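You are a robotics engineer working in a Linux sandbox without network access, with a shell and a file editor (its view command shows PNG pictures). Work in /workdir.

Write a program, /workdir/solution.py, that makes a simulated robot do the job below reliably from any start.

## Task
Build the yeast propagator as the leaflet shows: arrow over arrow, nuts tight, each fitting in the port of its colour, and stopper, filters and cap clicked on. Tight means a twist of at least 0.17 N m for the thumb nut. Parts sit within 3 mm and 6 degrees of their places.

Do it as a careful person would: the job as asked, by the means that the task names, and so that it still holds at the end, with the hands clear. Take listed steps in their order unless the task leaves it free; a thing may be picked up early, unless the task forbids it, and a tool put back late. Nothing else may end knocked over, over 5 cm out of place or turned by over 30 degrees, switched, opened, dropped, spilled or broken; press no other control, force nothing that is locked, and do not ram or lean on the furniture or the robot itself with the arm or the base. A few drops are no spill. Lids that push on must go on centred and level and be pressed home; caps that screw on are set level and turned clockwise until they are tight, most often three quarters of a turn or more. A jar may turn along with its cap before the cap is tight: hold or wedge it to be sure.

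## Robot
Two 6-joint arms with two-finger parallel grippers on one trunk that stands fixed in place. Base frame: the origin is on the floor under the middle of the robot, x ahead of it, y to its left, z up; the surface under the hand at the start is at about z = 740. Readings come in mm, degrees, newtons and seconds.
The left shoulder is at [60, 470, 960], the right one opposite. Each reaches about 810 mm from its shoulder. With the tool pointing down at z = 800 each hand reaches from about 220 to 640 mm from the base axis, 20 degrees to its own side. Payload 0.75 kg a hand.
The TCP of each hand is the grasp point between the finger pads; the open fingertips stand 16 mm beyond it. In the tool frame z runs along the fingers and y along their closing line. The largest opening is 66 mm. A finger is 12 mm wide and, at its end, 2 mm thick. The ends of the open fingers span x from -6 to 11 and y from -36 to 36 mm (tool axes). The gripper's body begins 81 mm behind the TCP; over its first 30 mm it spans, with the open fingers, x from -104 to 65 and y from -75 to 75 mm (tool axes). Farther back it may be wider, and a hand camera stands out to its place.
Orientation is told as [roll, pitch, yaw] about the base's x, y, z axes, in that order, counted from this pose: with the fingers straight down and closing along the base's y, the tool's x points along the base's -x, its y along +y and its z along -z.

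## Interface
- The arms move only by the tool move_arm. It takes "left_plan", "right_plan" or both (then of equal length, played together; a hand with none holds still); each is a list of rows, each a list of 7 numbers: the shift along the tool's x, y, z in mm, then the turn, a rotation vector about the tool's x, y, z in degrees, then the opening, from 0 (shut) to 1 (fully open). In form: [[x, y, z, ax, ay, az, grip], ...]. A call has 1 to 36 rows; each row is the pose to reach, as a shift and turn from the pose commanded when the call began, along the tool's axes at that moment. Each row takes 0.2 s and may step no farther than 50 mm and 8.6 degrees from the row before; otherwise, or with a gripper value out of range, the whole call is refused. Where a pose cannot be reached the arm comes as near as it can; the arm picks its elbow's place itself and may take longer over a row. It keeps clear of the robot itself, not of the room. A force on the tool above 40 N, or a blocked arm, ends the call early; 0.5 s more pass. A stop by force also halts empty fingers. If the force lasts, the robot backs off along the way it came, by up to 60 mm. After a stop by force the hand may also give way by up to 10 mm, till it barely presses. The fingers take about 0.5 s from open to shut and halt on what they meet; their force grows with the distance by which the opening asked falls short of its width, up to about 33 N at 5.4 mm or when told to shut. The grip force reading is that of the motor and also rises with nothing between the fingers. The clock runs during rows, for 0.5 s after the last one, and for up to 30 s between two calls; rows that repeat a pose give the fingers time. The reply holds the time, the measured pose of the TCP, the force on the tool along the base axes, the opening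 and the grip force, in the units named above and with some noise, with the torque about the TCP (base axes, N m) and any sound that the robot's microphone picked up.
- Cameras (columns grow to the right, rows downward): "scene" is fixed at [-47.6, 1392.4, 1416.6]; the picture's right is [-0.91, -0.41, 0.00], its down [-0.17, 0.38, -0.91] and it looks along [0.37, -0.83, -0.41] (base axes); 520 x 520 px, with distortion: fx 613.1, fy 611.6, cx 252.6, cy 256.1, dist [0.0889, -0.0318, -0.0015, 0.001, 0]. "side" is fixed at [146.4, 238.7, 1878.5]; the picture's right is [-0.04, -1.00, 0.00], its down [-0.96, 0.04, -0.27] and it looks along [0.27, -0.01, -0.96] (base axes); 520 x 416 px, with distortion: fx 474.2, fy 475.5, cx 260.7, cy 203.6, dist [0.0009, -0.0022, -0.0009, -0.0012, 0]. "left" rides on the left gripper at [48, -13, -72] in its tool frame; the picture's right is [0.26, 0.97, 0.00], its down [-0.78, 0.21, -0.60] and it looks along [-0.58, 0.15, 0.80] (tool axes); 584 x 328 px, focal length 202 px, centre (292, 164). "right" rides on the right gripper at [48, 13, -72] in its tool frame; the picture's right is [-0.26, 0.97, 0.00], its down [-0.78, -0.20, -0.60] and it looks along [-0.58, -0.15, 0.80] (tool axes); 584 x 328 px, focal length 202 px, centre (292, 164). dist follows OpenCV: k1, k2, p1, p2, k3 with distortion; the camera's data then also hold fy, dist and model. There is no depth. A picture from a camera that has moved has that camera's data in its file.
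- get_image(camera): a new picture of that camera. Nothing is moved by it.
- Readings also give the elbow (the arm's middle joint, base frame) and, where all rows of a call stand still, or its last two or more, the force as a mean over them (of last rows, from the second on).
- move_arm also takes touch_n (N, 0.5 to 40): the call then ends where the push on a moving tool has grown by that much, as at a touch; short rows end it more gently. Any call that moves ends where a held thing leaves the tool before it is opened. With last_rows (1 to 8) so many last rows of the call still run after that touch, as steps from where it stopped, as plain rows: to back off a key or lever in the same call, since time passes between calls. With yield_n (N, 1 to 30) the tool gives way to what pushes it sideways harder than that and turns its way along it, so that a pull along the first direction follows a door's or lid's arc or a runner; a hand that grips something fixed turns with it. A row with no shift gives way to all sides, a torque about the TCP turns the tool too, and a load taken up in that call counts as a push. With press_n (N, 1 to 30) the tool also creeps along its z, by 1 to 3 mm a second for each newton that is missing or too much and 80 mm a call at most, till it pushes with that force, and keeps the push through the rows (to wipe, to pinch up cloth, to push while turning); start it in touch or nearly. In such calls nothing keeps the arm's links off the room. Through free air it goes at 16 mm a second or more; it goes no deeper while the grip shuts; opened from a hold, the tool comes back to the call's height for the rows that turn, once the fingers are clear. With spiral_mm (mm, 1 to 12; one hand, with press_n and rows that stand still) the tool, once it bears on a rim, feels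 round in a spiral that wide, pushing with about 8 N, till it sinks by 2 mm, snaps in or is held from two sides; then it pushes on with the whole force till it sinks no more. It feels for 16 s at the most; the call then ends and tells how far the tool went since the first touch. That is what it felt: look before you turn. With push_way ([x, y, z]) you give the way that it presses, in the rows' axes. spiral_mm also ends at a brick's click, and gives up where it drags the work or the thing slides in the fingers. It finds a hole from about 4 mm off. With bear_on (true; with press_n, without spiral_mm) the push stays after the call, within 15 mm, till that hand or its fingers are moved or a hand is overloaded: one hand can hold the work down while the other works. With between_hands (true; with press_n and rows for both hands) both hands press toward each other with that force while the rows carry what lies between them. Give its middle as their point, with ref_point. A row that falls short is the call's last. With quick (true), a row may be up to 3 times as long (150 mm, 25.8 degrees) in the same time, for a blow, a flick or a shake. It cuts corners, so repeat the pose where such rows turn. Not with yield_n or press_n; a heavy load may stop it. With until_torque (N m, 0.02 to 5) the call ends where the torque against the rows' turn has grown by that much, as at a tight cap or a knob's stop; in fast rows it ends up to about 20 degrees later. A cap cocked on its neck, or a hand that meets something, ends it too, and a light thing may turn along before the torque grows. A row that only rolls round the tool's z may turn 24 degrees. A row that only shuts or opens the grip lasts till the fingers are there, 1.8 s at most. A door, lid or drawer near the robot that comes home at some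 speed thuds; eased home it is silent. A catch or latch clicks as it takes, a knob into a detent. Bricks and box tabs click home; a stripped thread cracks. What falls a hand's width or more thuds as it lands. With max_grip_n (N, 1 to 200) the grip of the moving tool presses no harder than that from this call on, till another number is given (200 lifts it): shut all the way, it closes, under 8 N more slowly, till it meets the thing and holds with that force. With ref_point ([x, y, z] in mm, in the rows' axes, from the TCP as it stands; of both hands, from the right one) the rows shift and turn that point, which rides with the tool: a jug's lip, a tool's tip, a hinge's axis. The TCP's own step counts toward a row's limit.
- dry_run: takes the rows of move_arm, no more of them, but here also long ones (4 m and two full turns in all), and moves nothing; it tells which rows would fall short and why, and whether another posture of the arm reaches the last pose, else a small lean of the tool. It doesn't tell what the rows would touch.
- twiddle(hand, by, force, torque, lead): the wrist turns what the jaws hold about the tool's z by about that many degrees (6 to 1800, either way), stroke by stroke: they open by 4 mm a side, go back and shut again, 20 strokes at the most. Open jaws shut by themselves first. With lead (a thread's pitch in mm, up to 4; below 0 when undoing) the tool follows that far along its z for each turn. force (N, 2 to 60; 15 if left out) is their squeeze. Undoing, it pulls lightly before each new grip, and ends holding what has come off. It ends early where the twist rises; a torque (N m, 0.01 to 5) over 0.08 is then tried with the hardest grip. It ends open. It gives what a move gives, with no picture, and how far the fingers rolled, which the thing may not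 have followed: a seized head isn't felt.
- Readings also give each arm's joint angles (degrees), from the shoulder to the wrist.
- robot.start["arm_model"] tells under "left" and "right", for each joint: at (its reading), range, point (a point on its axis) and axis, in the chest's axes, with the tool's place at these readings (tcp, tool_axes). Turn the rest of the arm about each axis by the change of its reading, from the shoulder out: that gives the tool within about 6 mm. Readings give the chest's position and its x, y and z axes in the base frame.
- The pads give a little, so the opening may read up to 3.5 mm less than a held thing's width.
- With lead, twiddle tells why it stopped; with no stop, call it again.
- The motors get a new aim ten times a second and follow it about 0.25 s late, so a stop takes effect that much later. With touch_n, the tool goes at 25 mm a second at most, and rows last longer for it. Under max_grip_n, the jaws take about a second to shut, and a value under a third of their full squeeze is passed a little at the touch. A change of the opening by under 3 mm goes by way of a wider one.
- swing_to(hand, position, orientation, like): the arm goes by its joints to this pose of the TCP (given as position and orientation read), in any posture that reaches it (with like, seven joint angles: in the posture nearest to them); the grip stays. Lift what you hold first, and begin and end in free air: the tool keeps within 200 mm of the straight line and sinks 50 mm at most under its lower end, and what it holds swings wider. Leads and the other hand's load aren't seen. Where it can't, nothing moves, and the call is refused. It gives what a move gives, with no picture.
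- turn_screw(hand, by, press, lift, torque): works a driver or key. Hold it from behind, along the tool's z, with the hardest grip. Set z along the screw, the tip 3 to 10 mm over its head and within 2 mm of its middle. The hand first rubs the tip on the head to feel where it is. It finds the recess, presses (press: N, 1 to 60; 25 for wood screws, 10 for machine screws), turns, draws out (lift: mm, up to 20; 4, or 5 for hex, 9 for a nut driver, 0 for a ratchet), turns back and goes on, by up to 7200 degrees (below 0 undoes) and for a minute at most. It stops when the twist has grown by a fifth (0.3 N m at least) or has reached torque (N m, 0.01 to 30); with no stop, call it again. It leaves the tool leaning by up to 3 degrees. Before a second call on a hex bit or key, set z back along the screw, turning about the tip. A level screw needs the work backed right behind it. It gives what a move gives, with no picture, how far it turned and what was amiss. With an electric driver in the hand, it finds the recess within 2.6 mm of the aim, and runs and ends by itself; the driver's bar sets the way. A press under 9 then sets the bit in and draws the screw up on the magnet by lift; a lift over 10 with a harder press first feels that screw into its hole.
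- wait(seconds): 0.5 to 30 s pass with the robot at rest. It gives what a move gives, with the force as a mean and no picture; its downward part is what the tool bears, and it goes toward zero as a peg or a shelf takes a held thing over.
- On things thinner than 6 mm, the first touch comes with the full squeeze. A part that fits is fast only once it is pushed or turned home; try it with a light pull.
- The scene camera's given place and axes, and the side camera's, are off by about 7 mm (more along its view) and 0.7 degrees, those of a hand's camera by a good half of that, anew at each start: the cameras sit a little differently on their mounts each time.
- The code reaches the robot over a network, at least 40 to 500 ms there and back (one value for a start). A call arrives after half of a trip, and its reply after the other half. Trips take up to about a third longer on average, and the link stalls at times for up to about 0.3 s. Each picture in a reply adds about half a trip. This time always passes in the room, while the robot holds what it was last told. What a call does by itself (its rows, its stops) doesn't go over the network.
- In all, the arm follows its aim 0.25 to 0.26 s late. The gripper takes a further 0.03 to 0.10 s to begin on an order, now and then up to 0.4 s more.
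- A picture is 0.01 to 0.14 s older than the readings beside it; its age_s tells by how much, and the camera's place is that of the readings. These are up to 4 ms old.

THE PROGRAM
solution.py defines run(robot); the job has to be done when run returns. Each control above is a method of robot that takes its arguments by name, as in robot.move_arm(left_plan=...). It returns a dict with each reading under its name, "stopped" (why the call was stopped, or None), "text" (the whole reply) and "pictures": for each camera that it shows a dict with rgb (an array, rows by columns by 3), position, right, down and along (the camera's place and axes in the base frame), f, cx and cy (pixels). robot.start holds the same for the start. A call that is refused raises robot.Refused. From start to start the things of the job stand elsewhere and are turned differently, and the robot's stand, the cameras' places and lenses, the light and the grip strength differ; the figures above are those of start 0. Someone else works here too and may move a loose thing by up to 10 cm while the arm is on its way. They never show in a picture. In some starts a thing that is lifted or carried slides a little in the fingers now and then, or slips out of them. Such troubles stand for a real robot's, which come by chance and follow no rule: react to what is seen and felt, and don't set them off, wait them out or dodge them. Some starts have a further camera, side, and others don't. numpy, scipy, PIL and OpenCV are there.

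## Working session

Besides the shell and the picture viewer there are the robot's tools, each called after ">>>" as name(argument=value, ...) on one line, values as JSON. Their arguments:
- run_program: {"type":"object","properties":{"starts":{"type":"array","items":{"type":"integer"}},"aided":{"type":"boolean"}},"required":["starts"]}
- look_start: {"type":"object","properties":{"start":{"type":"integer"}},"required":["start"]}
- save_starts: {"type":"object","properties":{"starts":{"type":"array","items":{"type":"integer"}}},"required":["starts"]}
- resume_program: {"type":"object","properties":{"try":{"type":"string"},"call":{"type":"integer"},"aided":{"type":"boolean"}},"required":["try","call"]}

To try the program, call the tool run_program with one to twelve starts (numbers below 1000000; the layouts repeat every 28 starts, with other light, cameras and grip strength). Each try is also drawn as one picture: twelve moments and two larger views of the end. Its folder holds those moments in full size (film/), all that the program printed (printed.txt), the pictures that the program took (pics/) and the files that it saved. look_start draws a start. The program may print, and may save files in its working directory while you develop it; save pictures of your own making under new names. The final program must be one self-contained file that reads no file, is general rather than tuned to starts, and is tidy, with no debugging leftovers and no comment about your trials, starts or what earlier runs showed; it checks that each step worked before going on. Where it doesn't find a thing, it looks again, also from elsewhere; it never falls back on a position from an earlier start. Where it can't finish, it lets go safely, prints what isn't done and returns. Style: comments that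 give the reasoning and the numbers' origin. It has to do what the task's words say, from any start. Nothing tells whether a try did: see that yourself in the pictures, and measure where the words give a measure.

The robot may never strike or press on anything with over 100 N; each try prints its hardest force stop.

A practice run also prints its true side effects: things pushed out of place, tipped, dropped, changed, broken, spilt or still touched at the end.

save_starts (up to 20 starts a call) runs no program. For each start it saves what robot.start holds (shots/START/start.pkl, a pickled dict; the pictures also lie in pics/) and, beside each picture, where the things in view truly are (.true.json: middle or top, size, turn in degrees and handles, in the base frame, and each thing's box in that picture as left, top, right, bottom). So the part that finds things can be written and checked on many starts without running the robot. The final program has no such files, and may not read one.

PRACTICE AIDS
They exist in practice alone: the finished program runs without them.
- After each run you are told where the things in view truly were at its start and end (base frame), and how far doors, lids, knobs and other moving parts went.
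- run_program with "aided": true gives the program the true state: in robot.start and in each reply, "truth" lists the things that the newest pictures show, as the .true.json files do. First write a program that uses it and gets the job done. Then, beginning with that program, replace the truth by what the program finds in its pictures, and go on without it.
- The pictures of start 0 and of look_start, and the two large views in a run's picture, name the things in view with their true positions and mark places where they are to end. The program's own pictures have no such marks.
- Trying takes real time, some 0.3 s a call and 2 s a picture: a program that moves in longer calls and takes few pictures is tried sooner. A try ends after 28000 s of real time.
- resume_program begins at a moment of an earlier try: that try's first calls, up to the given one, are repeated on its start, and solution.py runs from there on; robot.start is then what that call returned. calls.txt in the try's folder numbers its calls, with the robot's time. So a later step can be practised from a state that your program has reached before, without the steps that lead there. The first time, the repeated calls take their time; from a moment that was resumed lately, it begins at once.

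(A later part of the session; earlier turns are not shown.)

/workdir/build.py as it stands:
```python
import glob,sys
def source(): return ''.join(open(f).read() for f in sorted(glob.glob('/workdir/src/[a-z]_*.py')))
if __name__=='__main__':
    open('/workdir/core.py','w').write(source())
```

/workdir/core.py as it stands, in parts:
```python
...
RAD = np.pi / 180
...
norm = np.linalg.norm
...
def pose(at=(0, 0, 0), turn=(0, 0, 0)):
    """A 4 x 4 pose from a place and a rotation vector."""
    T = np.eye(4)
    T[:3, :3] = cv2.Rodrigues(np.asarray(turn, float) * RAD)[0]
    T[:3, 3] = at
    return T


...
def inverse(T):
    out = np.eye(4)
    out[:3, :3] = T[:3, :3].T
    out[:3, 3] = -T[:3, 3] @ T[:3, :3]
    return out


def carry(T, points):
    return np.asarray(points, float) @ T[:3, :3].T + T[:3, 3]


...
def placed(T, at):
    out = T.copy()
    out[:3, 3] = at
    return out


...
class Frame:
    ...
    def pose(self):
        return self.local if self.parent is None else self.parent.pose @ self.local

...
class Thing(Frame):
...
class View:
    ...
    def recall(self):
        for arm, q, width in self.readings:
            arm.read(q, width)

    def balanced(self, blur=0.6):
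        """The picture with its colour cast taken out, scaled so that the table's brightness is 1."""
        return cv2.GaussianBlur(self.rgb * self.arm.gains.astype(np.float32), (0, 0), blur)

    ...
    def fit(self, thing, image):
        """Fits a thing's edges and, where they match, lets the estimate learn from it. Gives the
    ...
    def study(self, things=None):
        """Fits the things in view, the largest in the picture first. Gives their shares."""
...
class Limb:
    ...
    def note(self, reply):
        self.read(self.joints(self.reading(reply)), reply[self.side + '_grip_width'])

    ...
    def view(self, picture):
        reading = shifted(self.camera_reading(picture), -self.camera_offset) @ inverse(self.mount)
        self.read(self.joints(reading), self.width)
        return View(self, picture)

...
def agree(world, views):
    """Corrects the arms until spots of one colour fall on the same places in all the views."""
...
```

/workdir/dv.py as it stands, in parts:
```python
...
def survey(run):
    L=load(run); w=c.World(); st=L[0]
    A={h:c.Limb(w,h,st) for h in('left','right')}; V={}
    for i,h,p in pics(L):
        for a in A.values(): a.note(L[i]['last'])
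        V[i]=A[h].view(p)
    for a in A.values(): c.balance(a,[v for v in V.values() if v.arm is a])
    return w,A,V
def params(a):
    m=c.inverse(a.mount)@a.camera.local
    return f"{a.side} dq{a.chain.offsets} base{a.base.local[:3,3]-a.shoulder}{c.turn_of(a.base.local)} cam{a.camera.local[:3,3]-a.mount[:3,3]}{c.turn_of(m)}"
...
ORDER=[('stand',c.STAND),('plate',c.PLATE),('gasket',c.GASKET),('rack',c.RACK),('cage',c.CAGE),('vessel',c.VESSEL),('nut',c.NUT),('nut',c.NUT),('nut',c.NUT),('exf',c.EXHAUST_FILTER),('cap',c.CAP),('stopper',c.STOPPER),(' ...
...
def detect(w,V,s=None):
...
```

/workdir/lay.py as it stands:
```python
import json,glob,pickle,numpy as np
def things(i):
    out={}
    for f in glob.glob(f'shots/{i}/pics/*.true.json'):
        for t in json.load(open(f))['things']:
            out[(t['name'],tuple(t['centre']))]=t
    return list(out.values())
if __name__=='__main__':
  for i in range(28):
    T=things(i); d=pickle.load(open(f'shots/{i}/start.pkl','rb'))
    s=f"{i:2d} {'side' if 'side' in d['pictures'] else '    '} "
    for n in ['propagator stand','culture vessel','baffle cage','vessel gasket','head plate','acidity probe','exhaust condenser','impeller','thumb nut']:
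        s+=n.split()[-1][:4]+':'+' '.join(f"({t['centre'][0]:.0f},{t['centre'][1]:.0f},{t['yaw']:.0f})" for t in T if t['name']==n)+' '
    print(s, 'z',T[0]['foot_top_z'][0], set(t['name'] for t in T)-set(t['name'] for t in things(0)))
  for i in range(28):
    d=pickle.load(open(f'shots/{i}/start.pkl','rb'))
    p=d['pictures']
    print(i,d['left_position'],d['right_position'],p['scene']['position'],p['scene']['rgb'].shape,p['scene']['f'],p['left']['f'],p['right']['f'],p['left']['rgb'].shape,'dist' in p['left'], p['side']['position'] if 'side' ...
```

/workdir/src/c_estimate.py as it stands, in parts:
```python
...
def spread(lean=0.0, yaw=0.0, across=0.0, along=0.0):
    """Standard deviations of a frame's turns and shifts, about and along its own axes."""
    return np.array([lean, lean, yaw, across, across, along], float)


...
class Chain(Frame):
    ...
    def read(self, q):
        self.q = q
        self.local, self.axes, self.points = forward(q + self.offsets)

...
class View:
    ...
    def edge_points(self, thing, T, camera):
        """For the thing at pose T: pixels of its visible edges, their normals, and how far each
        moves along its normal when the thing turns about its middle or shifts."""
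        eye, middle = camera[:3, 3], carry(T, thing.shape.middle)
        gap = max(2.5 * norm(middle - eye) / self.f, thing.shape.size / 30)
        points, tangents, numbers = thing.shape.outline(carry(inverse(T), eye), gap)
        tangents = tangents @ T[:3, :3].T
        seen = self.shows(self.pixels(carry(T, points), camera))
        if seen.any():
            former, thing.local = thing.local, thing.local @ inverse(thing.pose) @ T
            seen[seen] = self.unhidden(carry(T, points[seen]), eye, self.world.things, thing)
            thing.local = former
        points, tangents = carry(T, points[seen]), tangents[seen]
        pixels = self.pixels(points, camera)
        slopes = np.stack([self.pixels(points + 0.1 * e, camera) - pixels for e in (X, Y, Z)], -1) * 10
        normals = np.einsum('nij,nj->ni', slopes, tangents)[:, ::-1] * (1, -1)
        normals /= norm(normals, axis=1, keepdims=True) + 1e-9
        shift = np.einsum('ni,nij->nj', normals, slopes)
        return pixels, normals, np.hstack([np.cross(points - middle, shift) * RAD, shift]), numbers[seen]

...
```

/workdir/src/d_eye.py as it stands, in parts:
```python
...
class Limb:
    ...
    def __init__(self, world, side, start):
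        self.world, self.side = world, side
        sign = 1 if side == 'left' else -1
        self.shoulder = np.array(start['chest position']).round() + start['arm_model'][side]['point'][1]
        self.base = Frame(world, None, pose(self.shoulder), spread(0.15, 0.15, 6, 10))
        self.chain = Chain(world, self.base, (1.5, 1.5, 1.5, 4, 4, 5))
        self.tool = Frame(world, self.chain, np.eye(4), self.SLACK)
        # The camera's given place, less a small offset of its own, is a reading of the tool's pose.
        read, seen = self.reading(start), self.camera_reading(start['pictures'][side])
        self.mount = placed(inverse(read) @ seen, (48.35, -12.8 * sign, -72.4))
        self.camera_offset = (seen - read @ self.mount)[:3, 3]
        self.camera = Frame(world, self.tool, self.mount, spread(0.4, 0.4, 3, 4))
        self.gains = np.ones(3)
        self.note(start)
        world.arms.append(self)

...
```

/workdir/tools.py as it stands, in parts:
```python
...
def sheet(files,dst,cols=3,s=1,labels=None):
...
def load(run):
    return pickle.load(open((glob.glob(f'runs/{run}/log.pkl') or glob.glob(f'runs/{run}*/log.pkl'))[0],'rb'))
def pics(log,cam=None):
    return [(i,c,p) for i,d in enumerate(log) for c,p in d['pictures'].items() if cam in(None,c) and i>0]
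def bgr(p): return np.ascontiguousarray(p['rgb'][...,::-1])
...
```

View /workdir/v/a.png

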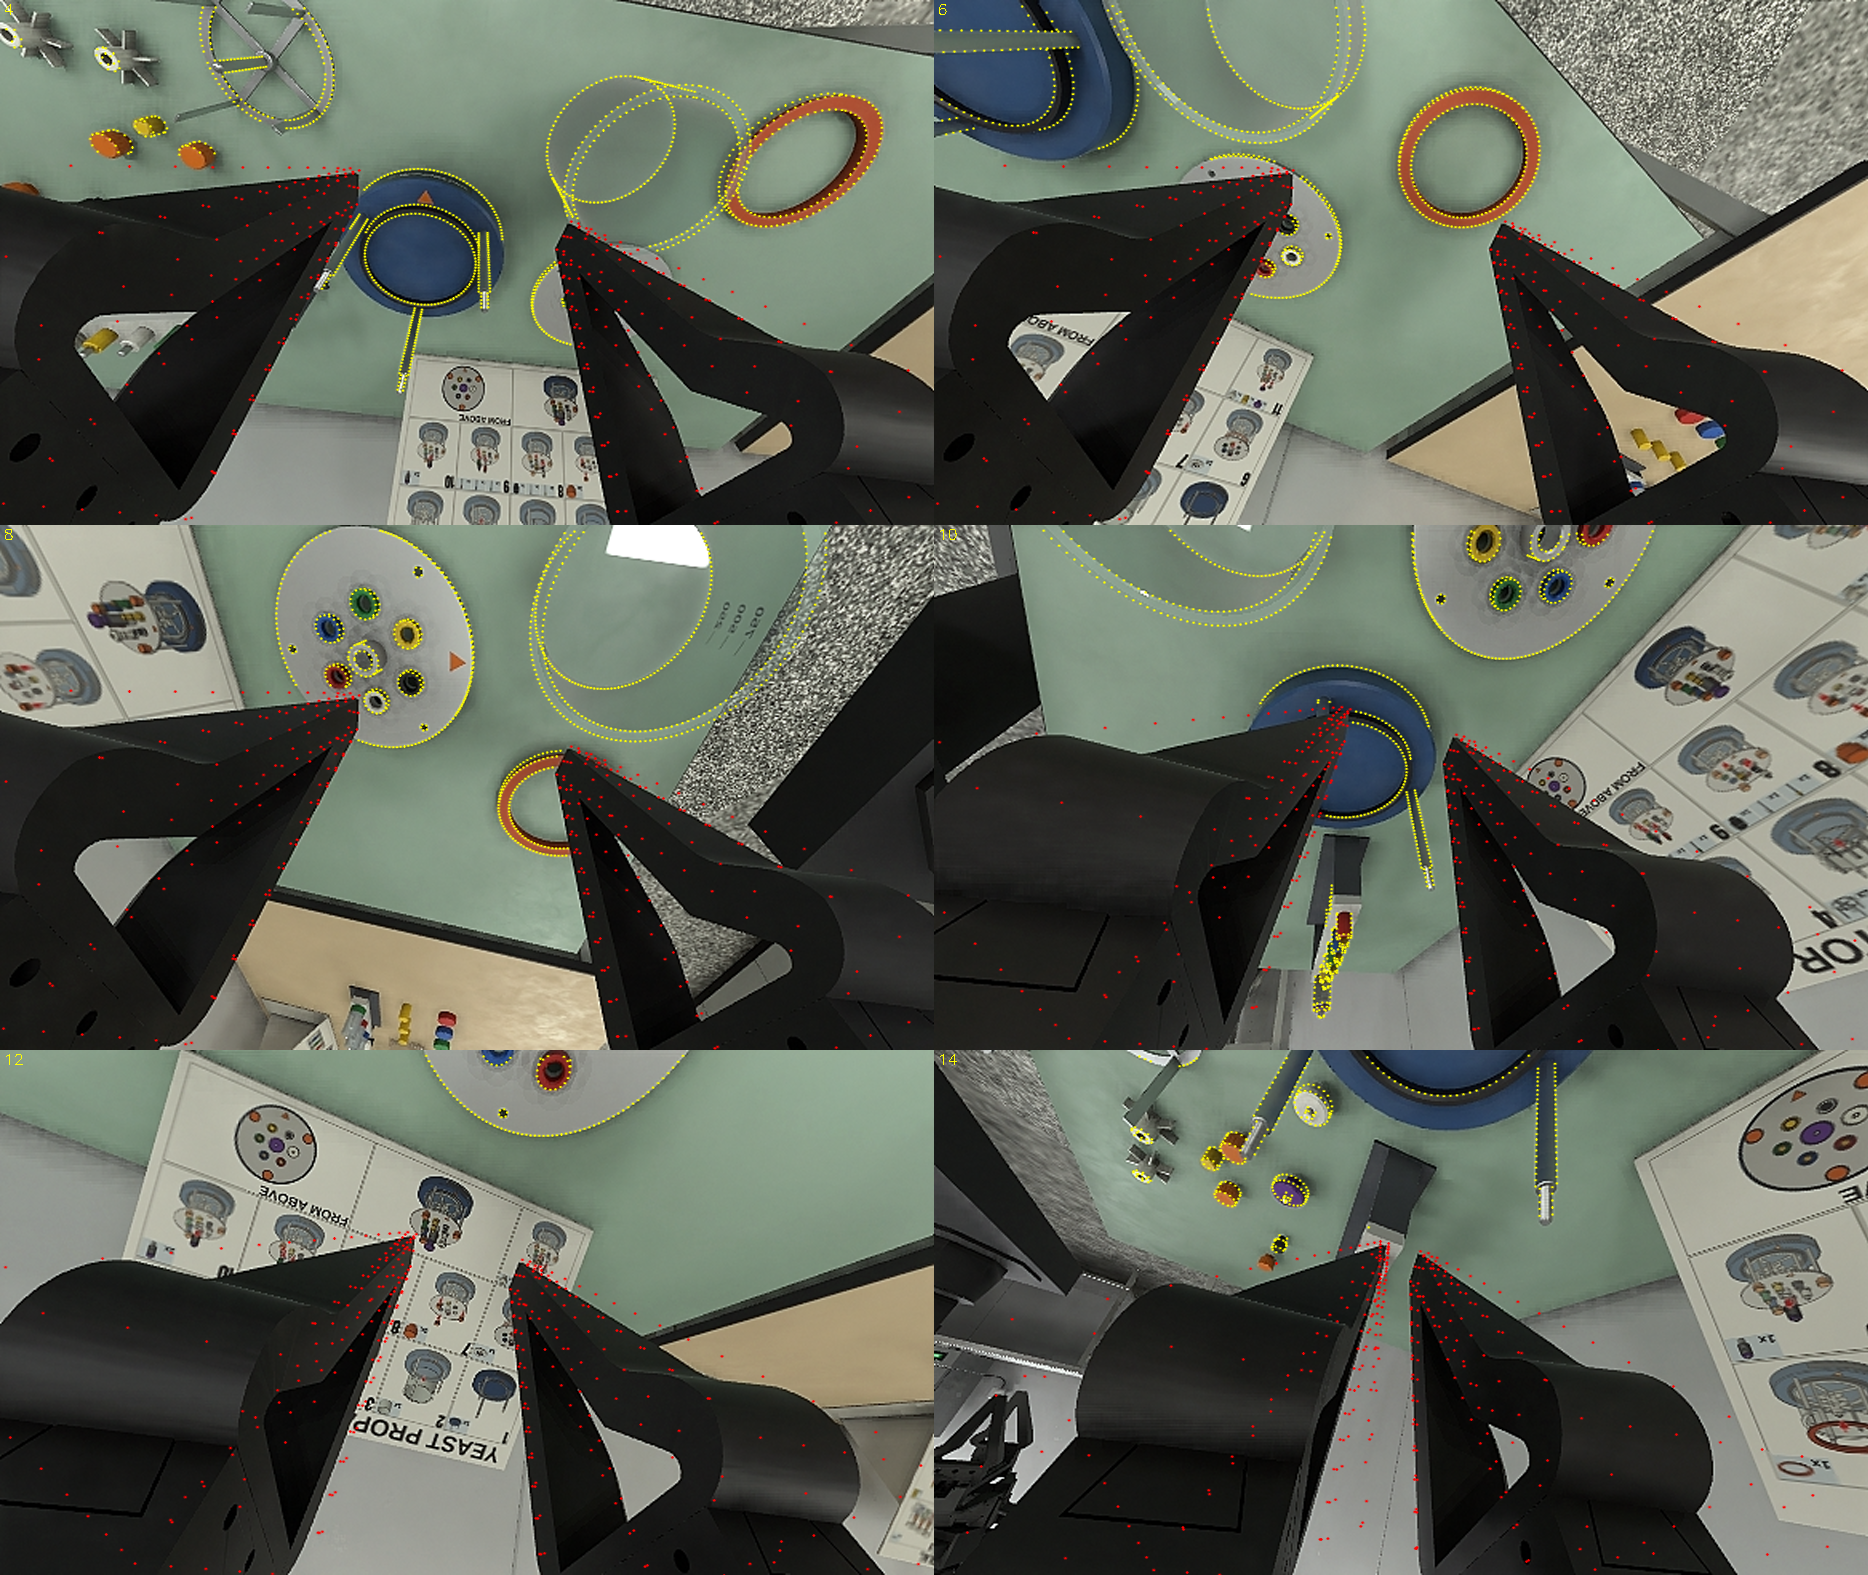

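View /workdir/v/b.png

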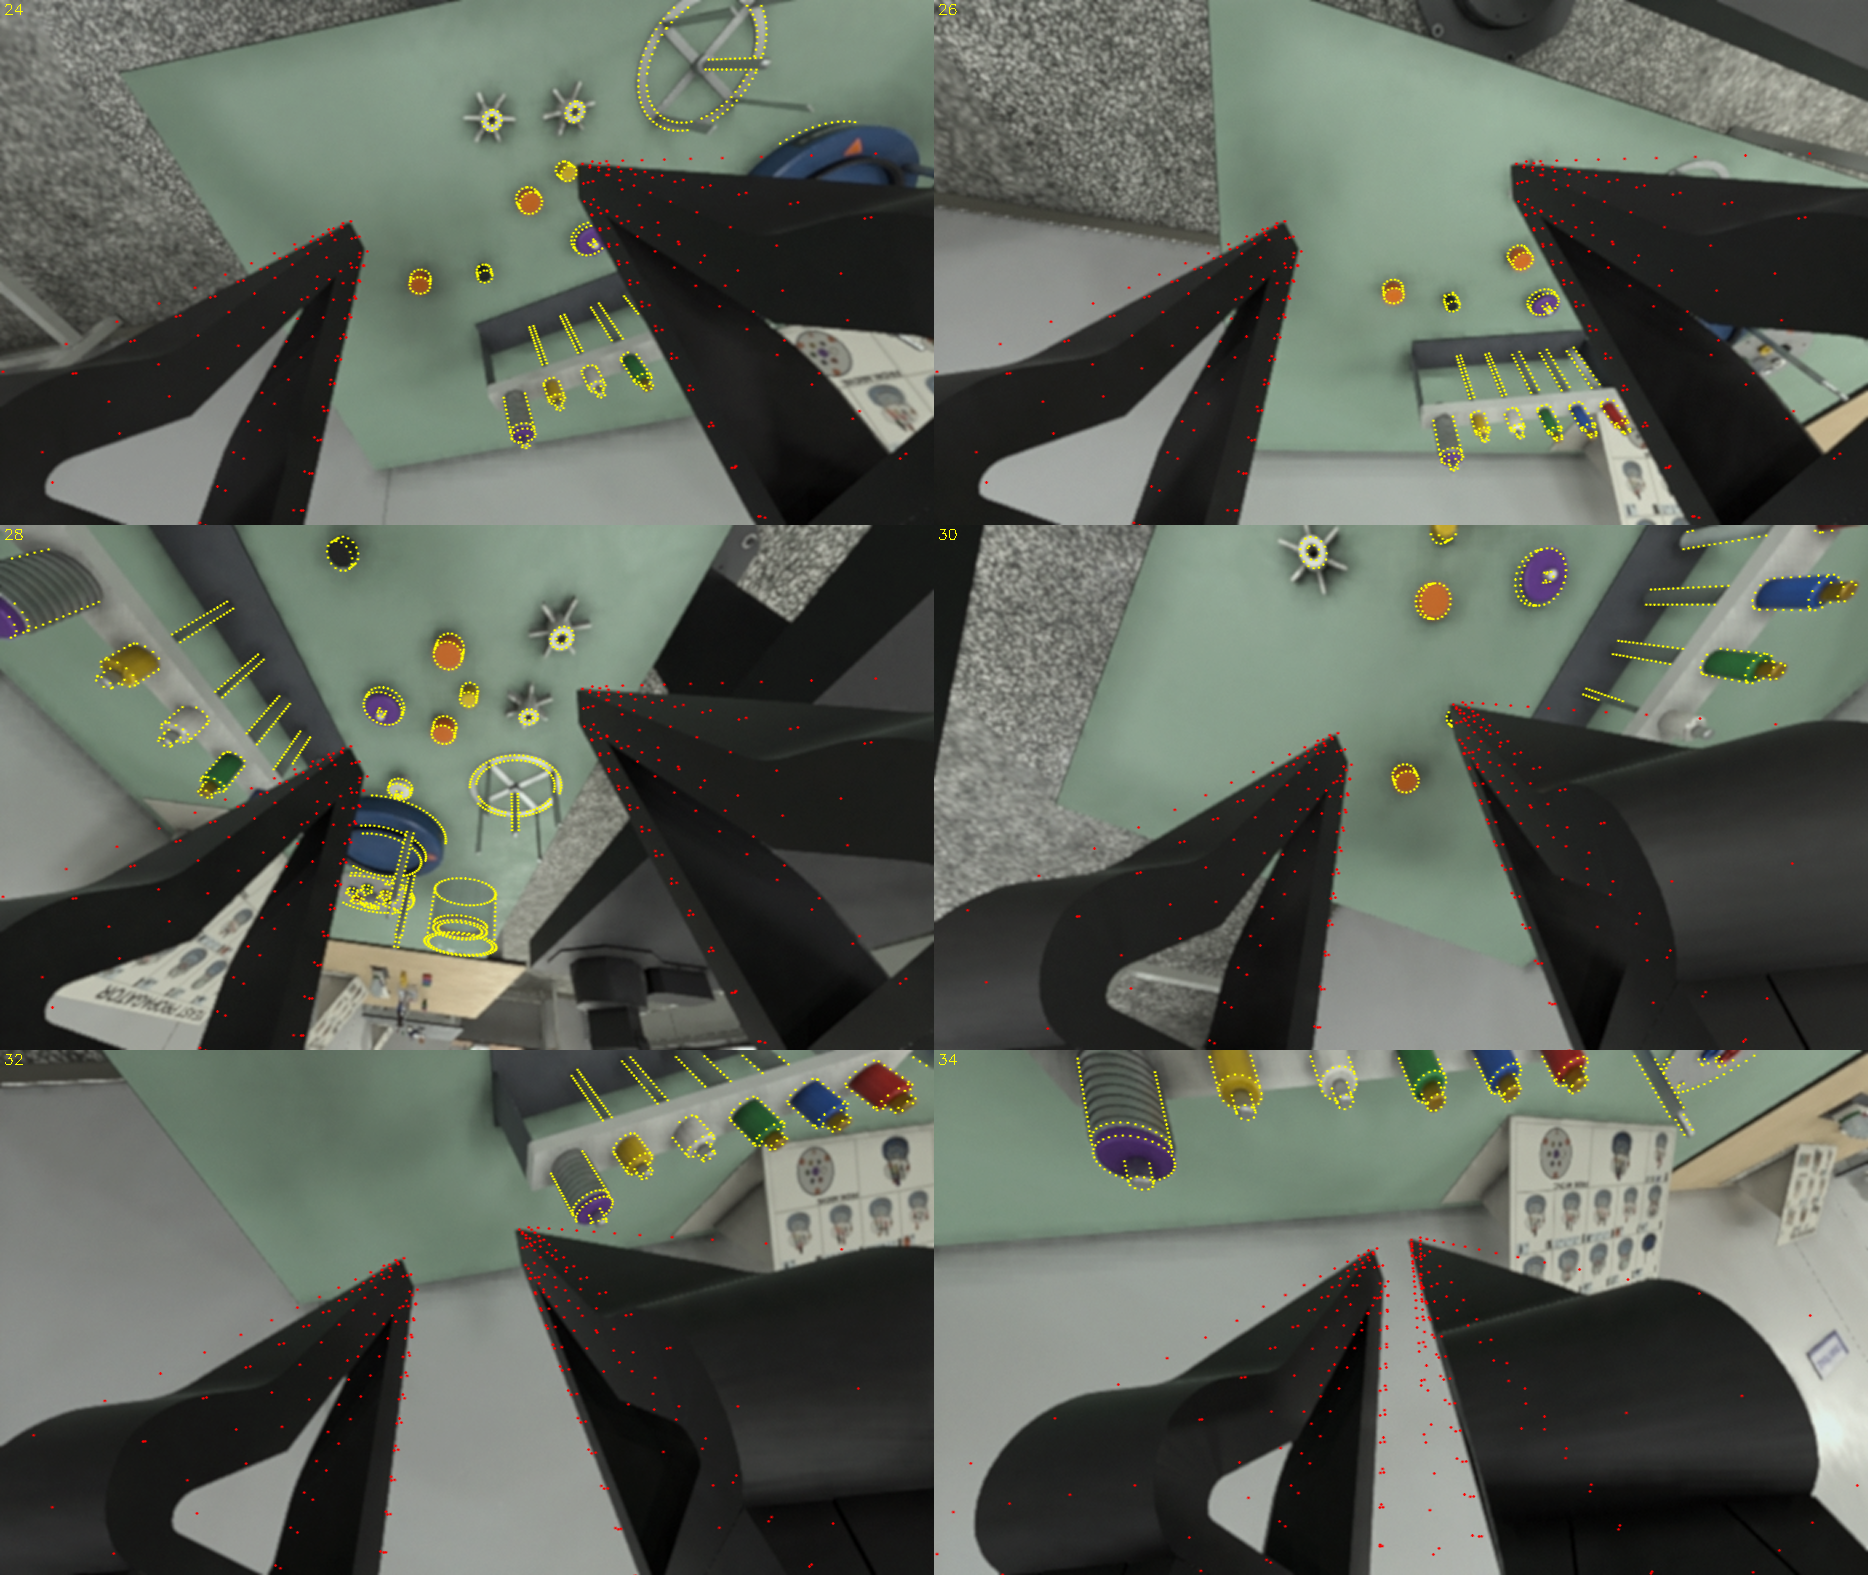

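```bash
cd /workdir && python - <<'EOF'
import re
s=open('src/c_estimate.py').read()
s=s.replace("        return pixels, normals, np.hstack([np.cross(points - middle, shift) * RAD, shift]), numbers[seen]","        self.debug_points = points\n        return pixels, normals, np.hstack([np.cross(points - middle, shift) * RAD, shift]), numbers[seen]")
open('src/c_estimate.py','w').write(s)
s=open('src/d_eye.py').read()
s=s.replace("spread(0.15, 0.15, 6, 10)","spread(0.1, 0.1, 2, 2)")
open('src/d_eye.py','w').write(s)
EOF
python build.py; cat > t3.py <<'EOF'
import sys,time,pickle
from dv import *
from multiprocessing import Pool
def prep(a):
    run,s=a
    w,A,V=survey(run); V={k:v for k,v in V.items()}
    if run[:3]!='008':
        w,A,V=survey('008_start0')
    c.agree(w,list(V.values())); detect(w,list(V.values()))
    return run,[(t.name,t.local) for t in w.things],[f.local for f in w.frames[:8]],[a.chain.offsets for a in A.values()],w.cov
if __name__=='__main__':
    R=[(f'008_start{s}',s) for s in (0,1,2,3,7,8,10,12,22,23,24,26)]
    pickle.dump({r[0]:r[1:] for r in Pool(2).map(prep,R)},open('prep.pkl','wb'))
EOF
time python t3.py
python - <<'EOF'
from tools import *
for r in ('005','007'):
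    L=load(r); print(r,[(i,c) for i,c,p in pics(L)])
L=load('005'); P=pics(L)
sheet([bgr(p) for i,c,p in P],'v/a.png',5,.66,[f'{i}{c}' for i,c,p in P])
EOF
```

```text
005 [(2, 'left'), (4, 'right'), (6, 'left'), (8, 'left'), (10, 'left'), (12, 'left'), (14, 'left'), (16, 'left'), (18, 'left'), (20, 'left'), (22, 'left'), (24, 'left'), (26, 'left'), (28, 'left'), (30, 'left'), (32, 'left'), (34, 'left'), (36, 'left'), (38, 'left'), (40, 'left'), (42, 'left'), (44, 'left'), (46, 'left'), (48, 'left'), (50, 'left'), (52, 'left'), (54, 'left'), (56, 'left'), (59, 'right'), (61, 'right'), (63, 'right'), (65, 'right'), (67, 'right'), (69, 'right'), (71, 'right'), (73, 'right'), (75, 'right'), (77, 'right'), (79, 'right'), (81, 'right'), (83, 'right'), (85, 'right'), (87, 'right'), (89, 'right'), (91, 'right'), (93, 'right'), (95, 'right'), (97, 'right')]
007 [(2, 'left'), (4, 'left'), (6, 'left'), (8, 'left'), (13, 'left'), (15, 'left'), (17, 'left'), (19, 'left'), (21, 'left'), (23, 'left'), (25, 'left'), (27, 'left'), (29, 'left'), (31, 'left'), (36, 'left'), (38, 'left'), (40, 'left'), (42, 'left'), (44, 'left'), (46, 'left'), (48, 'left'), (50, 'left'), (52, 'left'), (54, 'left'), (56, 'left'), (58, 'left'), (60, 'left'), (63, 'left'), (74, 'left')]
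real	0m38.109s
user	1m8.056s
sys	0m6.530s
```

View /workdir/v/a.png

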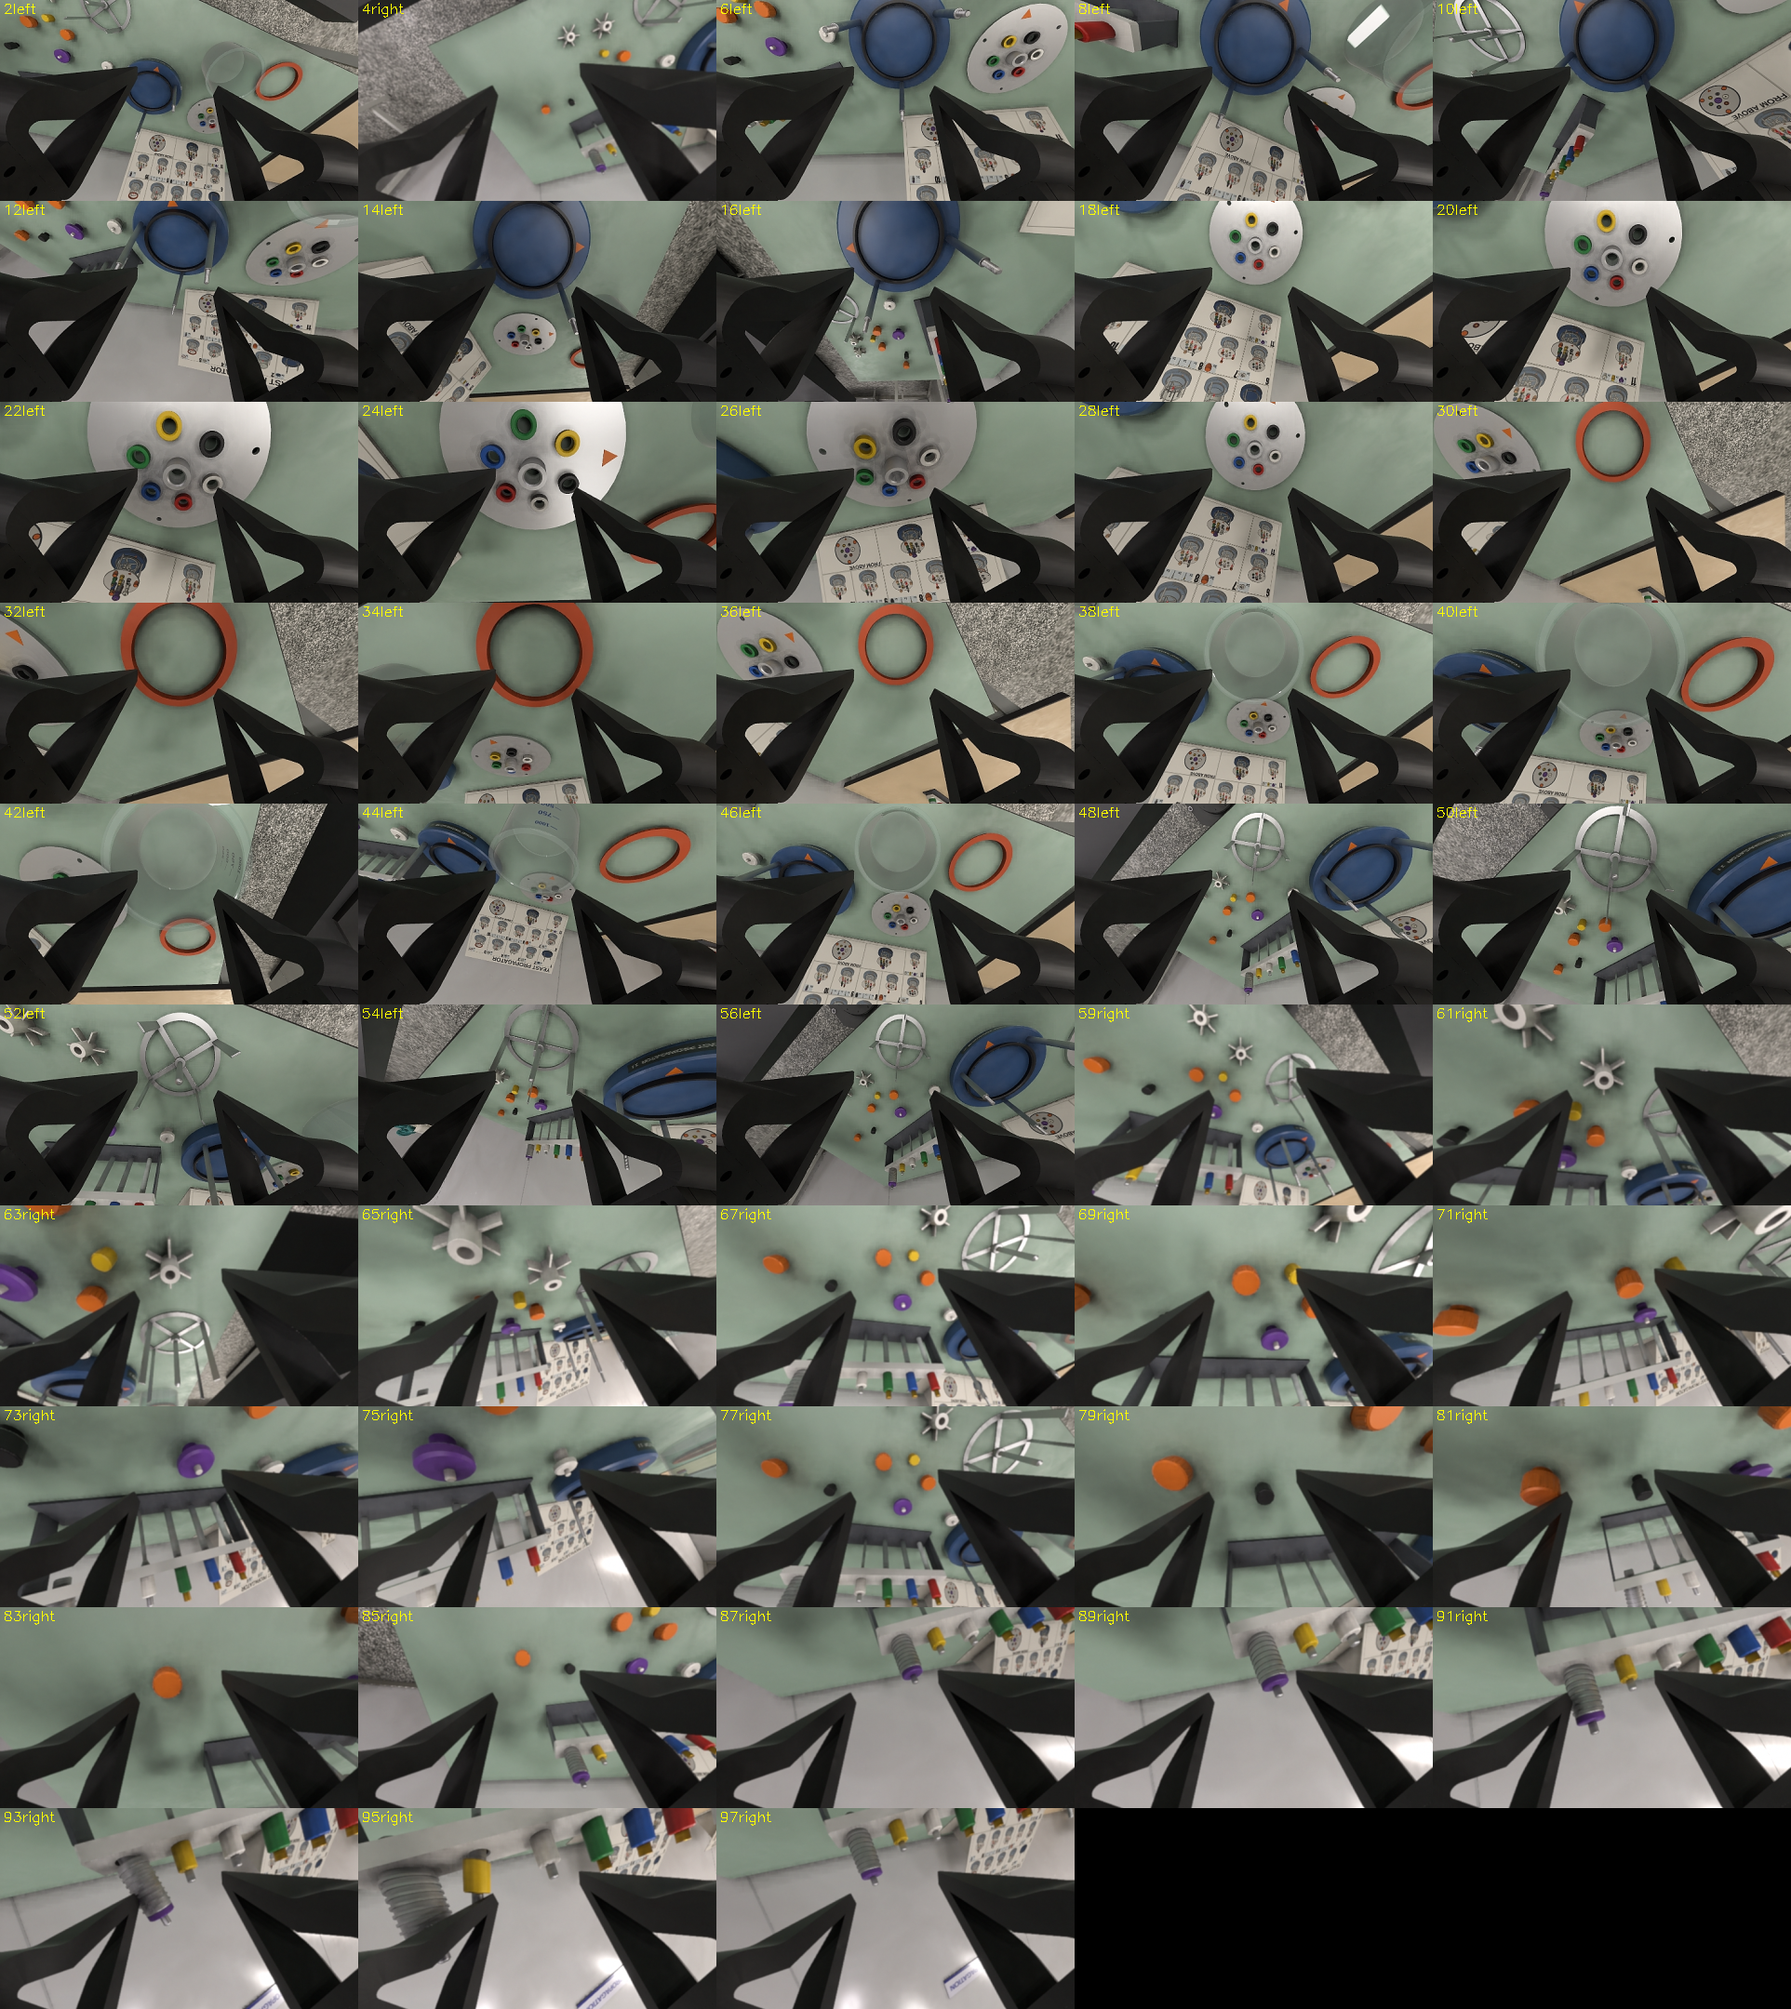

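```bash
cd /workdir && cat > t4.py <<'EOF'
import sys,time,pickle
from dv import *
from collections import defaultdict
PREP=pickle.load(open('prep.pkl','rb'))
SH=dict(ORDER); SH.update(zip(c.SLOTS,[c.PROBE]*3+[c.PIPE]*2+[c.CONDENSER]))
def restore(s):
    run=f'008_start{s}'; w,A,V=survey(run); th,fr,off,cov=PREP[run]
    for f,l in zip(w.frames,fr): f.local=l
    for a,o in zip(A.values(),off): a.chain.offsets=o
    w.cov=cov[:48,:48].copy()
    for n,l in th:
        sh=SH[n]
        if n in c.SLOTS: c.Thing(w,n,sh,rack,c.placed(l,(l[0,3],0,{c.PROBE:13,c.PIPE:10,c.CONDENSER:86}[sh])),c.spread(.2,0,.3,0))
        else:
            t=c.Thing(w,n,sh,None,l,c.spread(0,3 if sh in(c.STAND,c.PLATE,c.RACK,c.CAGE) else 0,4,0))
            if n=='rack': rack=t
    if s==0:
        for r in ('005','007'):
            L=load(r); vs={}
            for i,h,p in pics(L):
                if r=='007' and i>62: continue
                for a in A.values(): a.note(L[i]['last'])
                V[int(r)*1000+i]=A[h].view(p)
    return w,A,V
def run(s,rec=None):
    w,A,V=restore(s); cov=w.cov.copy()
    for sweep in range(3):
        w.cov=cov*(1 if sweep==0 else .5)
        for i,v in V.items():
            v.recall()
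            if sweep<2 or rec is None: v.study(); continue
            im=v.balanced()
            for t,sh in v.study().items():
                if sh and sh>.45:
                    keep=w.absorb; w.absorb=lambda *a:None; v.fit(t,im); w.absorb=keep
                    _,px,n,found,miss,sure,num,moves,step=v.last
                    P=c.carry(c.inverse(t.pose),v.debug_points); J=moves[:,3:]@t.pose[:3,:3]
                    rec[t.shape].append((P,J,miss,sure,num,np.full(len(P),s)))
    return w,A,V
def report(rec):
    names={v:k for k,v in vars(c).items() if isinstance(v,c.Shape)}
    for sh,rs in rec.items():
        P,J,miss,sure,num,st=[np.concatenate(x) for x in zip(*rs)]
        print(names[sh])
        for k in np.unique(num):
            e=sh.edges[sh.edges[:,8]==k]; m=num==k
            side=e[0,7]; cen=e[:,:3].mean(0); rad=P[m]-cen; rad[:,2]=0; r=np.linalg.norm(rad,axis=1); rad/=r[:,None]+1e-9
            A=np.stack([(J[m]*rad).sum(1),J[m][:,2]],1); y=miss[m]; x=np.zeros(2)
            fine=np.linalg.norm(J[m],axis=1)
            for _ in range(8):
                wt=sure[m]/(1+((y-A@x)/.5)**2)**2; H=(A.T*wt)@A+np.eye(2)*.3; x=np.linalg.solve(H,A.T@(wt*y))
            sd=np.sqrt(np.diag(np.linalg.inv(H)))
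            print(f"   {'side' if side else 'circ'} at({cen[0]:.0f},{cen[1]:.0f}) z {e[:,2].min():.1f}..{e[:,2].max():.1f} r {np.median(r):.1f} n {m.sum():5d} found {np.mean(sure[m]*(abs(y)<1)):.2f} dr {x[0]:+.2f} dz {x[1]:+.2f} ({sd[0]:.2f},{sd[1]:.2f}) rms {np.sqrt(np.sum(wt*(y-A@x)**2)/wt.sum()):.2f}")
if __name__=='__main__':
    rec=defaultdict(list)
    for s in map(int,sys.argv[1:]):
        w,A,V=run(s,rec)
        for a in A.values(): print(params(a))
    report(rec)
EOF
time python t4.py 0
```

```text
left dq[ 0.47  0.29 -0.78 -1.89 -0.57 -4.16] base[-0.87  2.96 -1.36][-0.28  0.08  0.  ] cam[ 1.65  0.91 -3.48][0.42 0.19 0.05]
right dq[-2.33  0.06 -0.75  6.63 -1.09  1.87] base[-4.18 -6.11  4.78][ 0.15  0.45 -0.01] cam[-2.93  0.47  5.17][ 0.03 -0.31 -0.02]
STANDTraceback (most recent call last):
  File "/workdir/t4.py", line 59, in <module>
    report(rec)
    ~~~~~~^^^^^
  File "/workdir/t4.py", line 47, in report
    side=e[0,7]; cen=e[:,:3].mean(0); rad=P[m]-cen; rad[:,2]=0; r=np.linalg.norm(rad,axis=1); rad/=r[:,None]+1e-9
                                          ~^^^
IndexError: boolean index did not match indexed array along axis 0; size of axis is 6748 but size of corresponding boolean axis is 6759

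real	0m15.396s
user	0m18.828s
sys	0m0.091s
```

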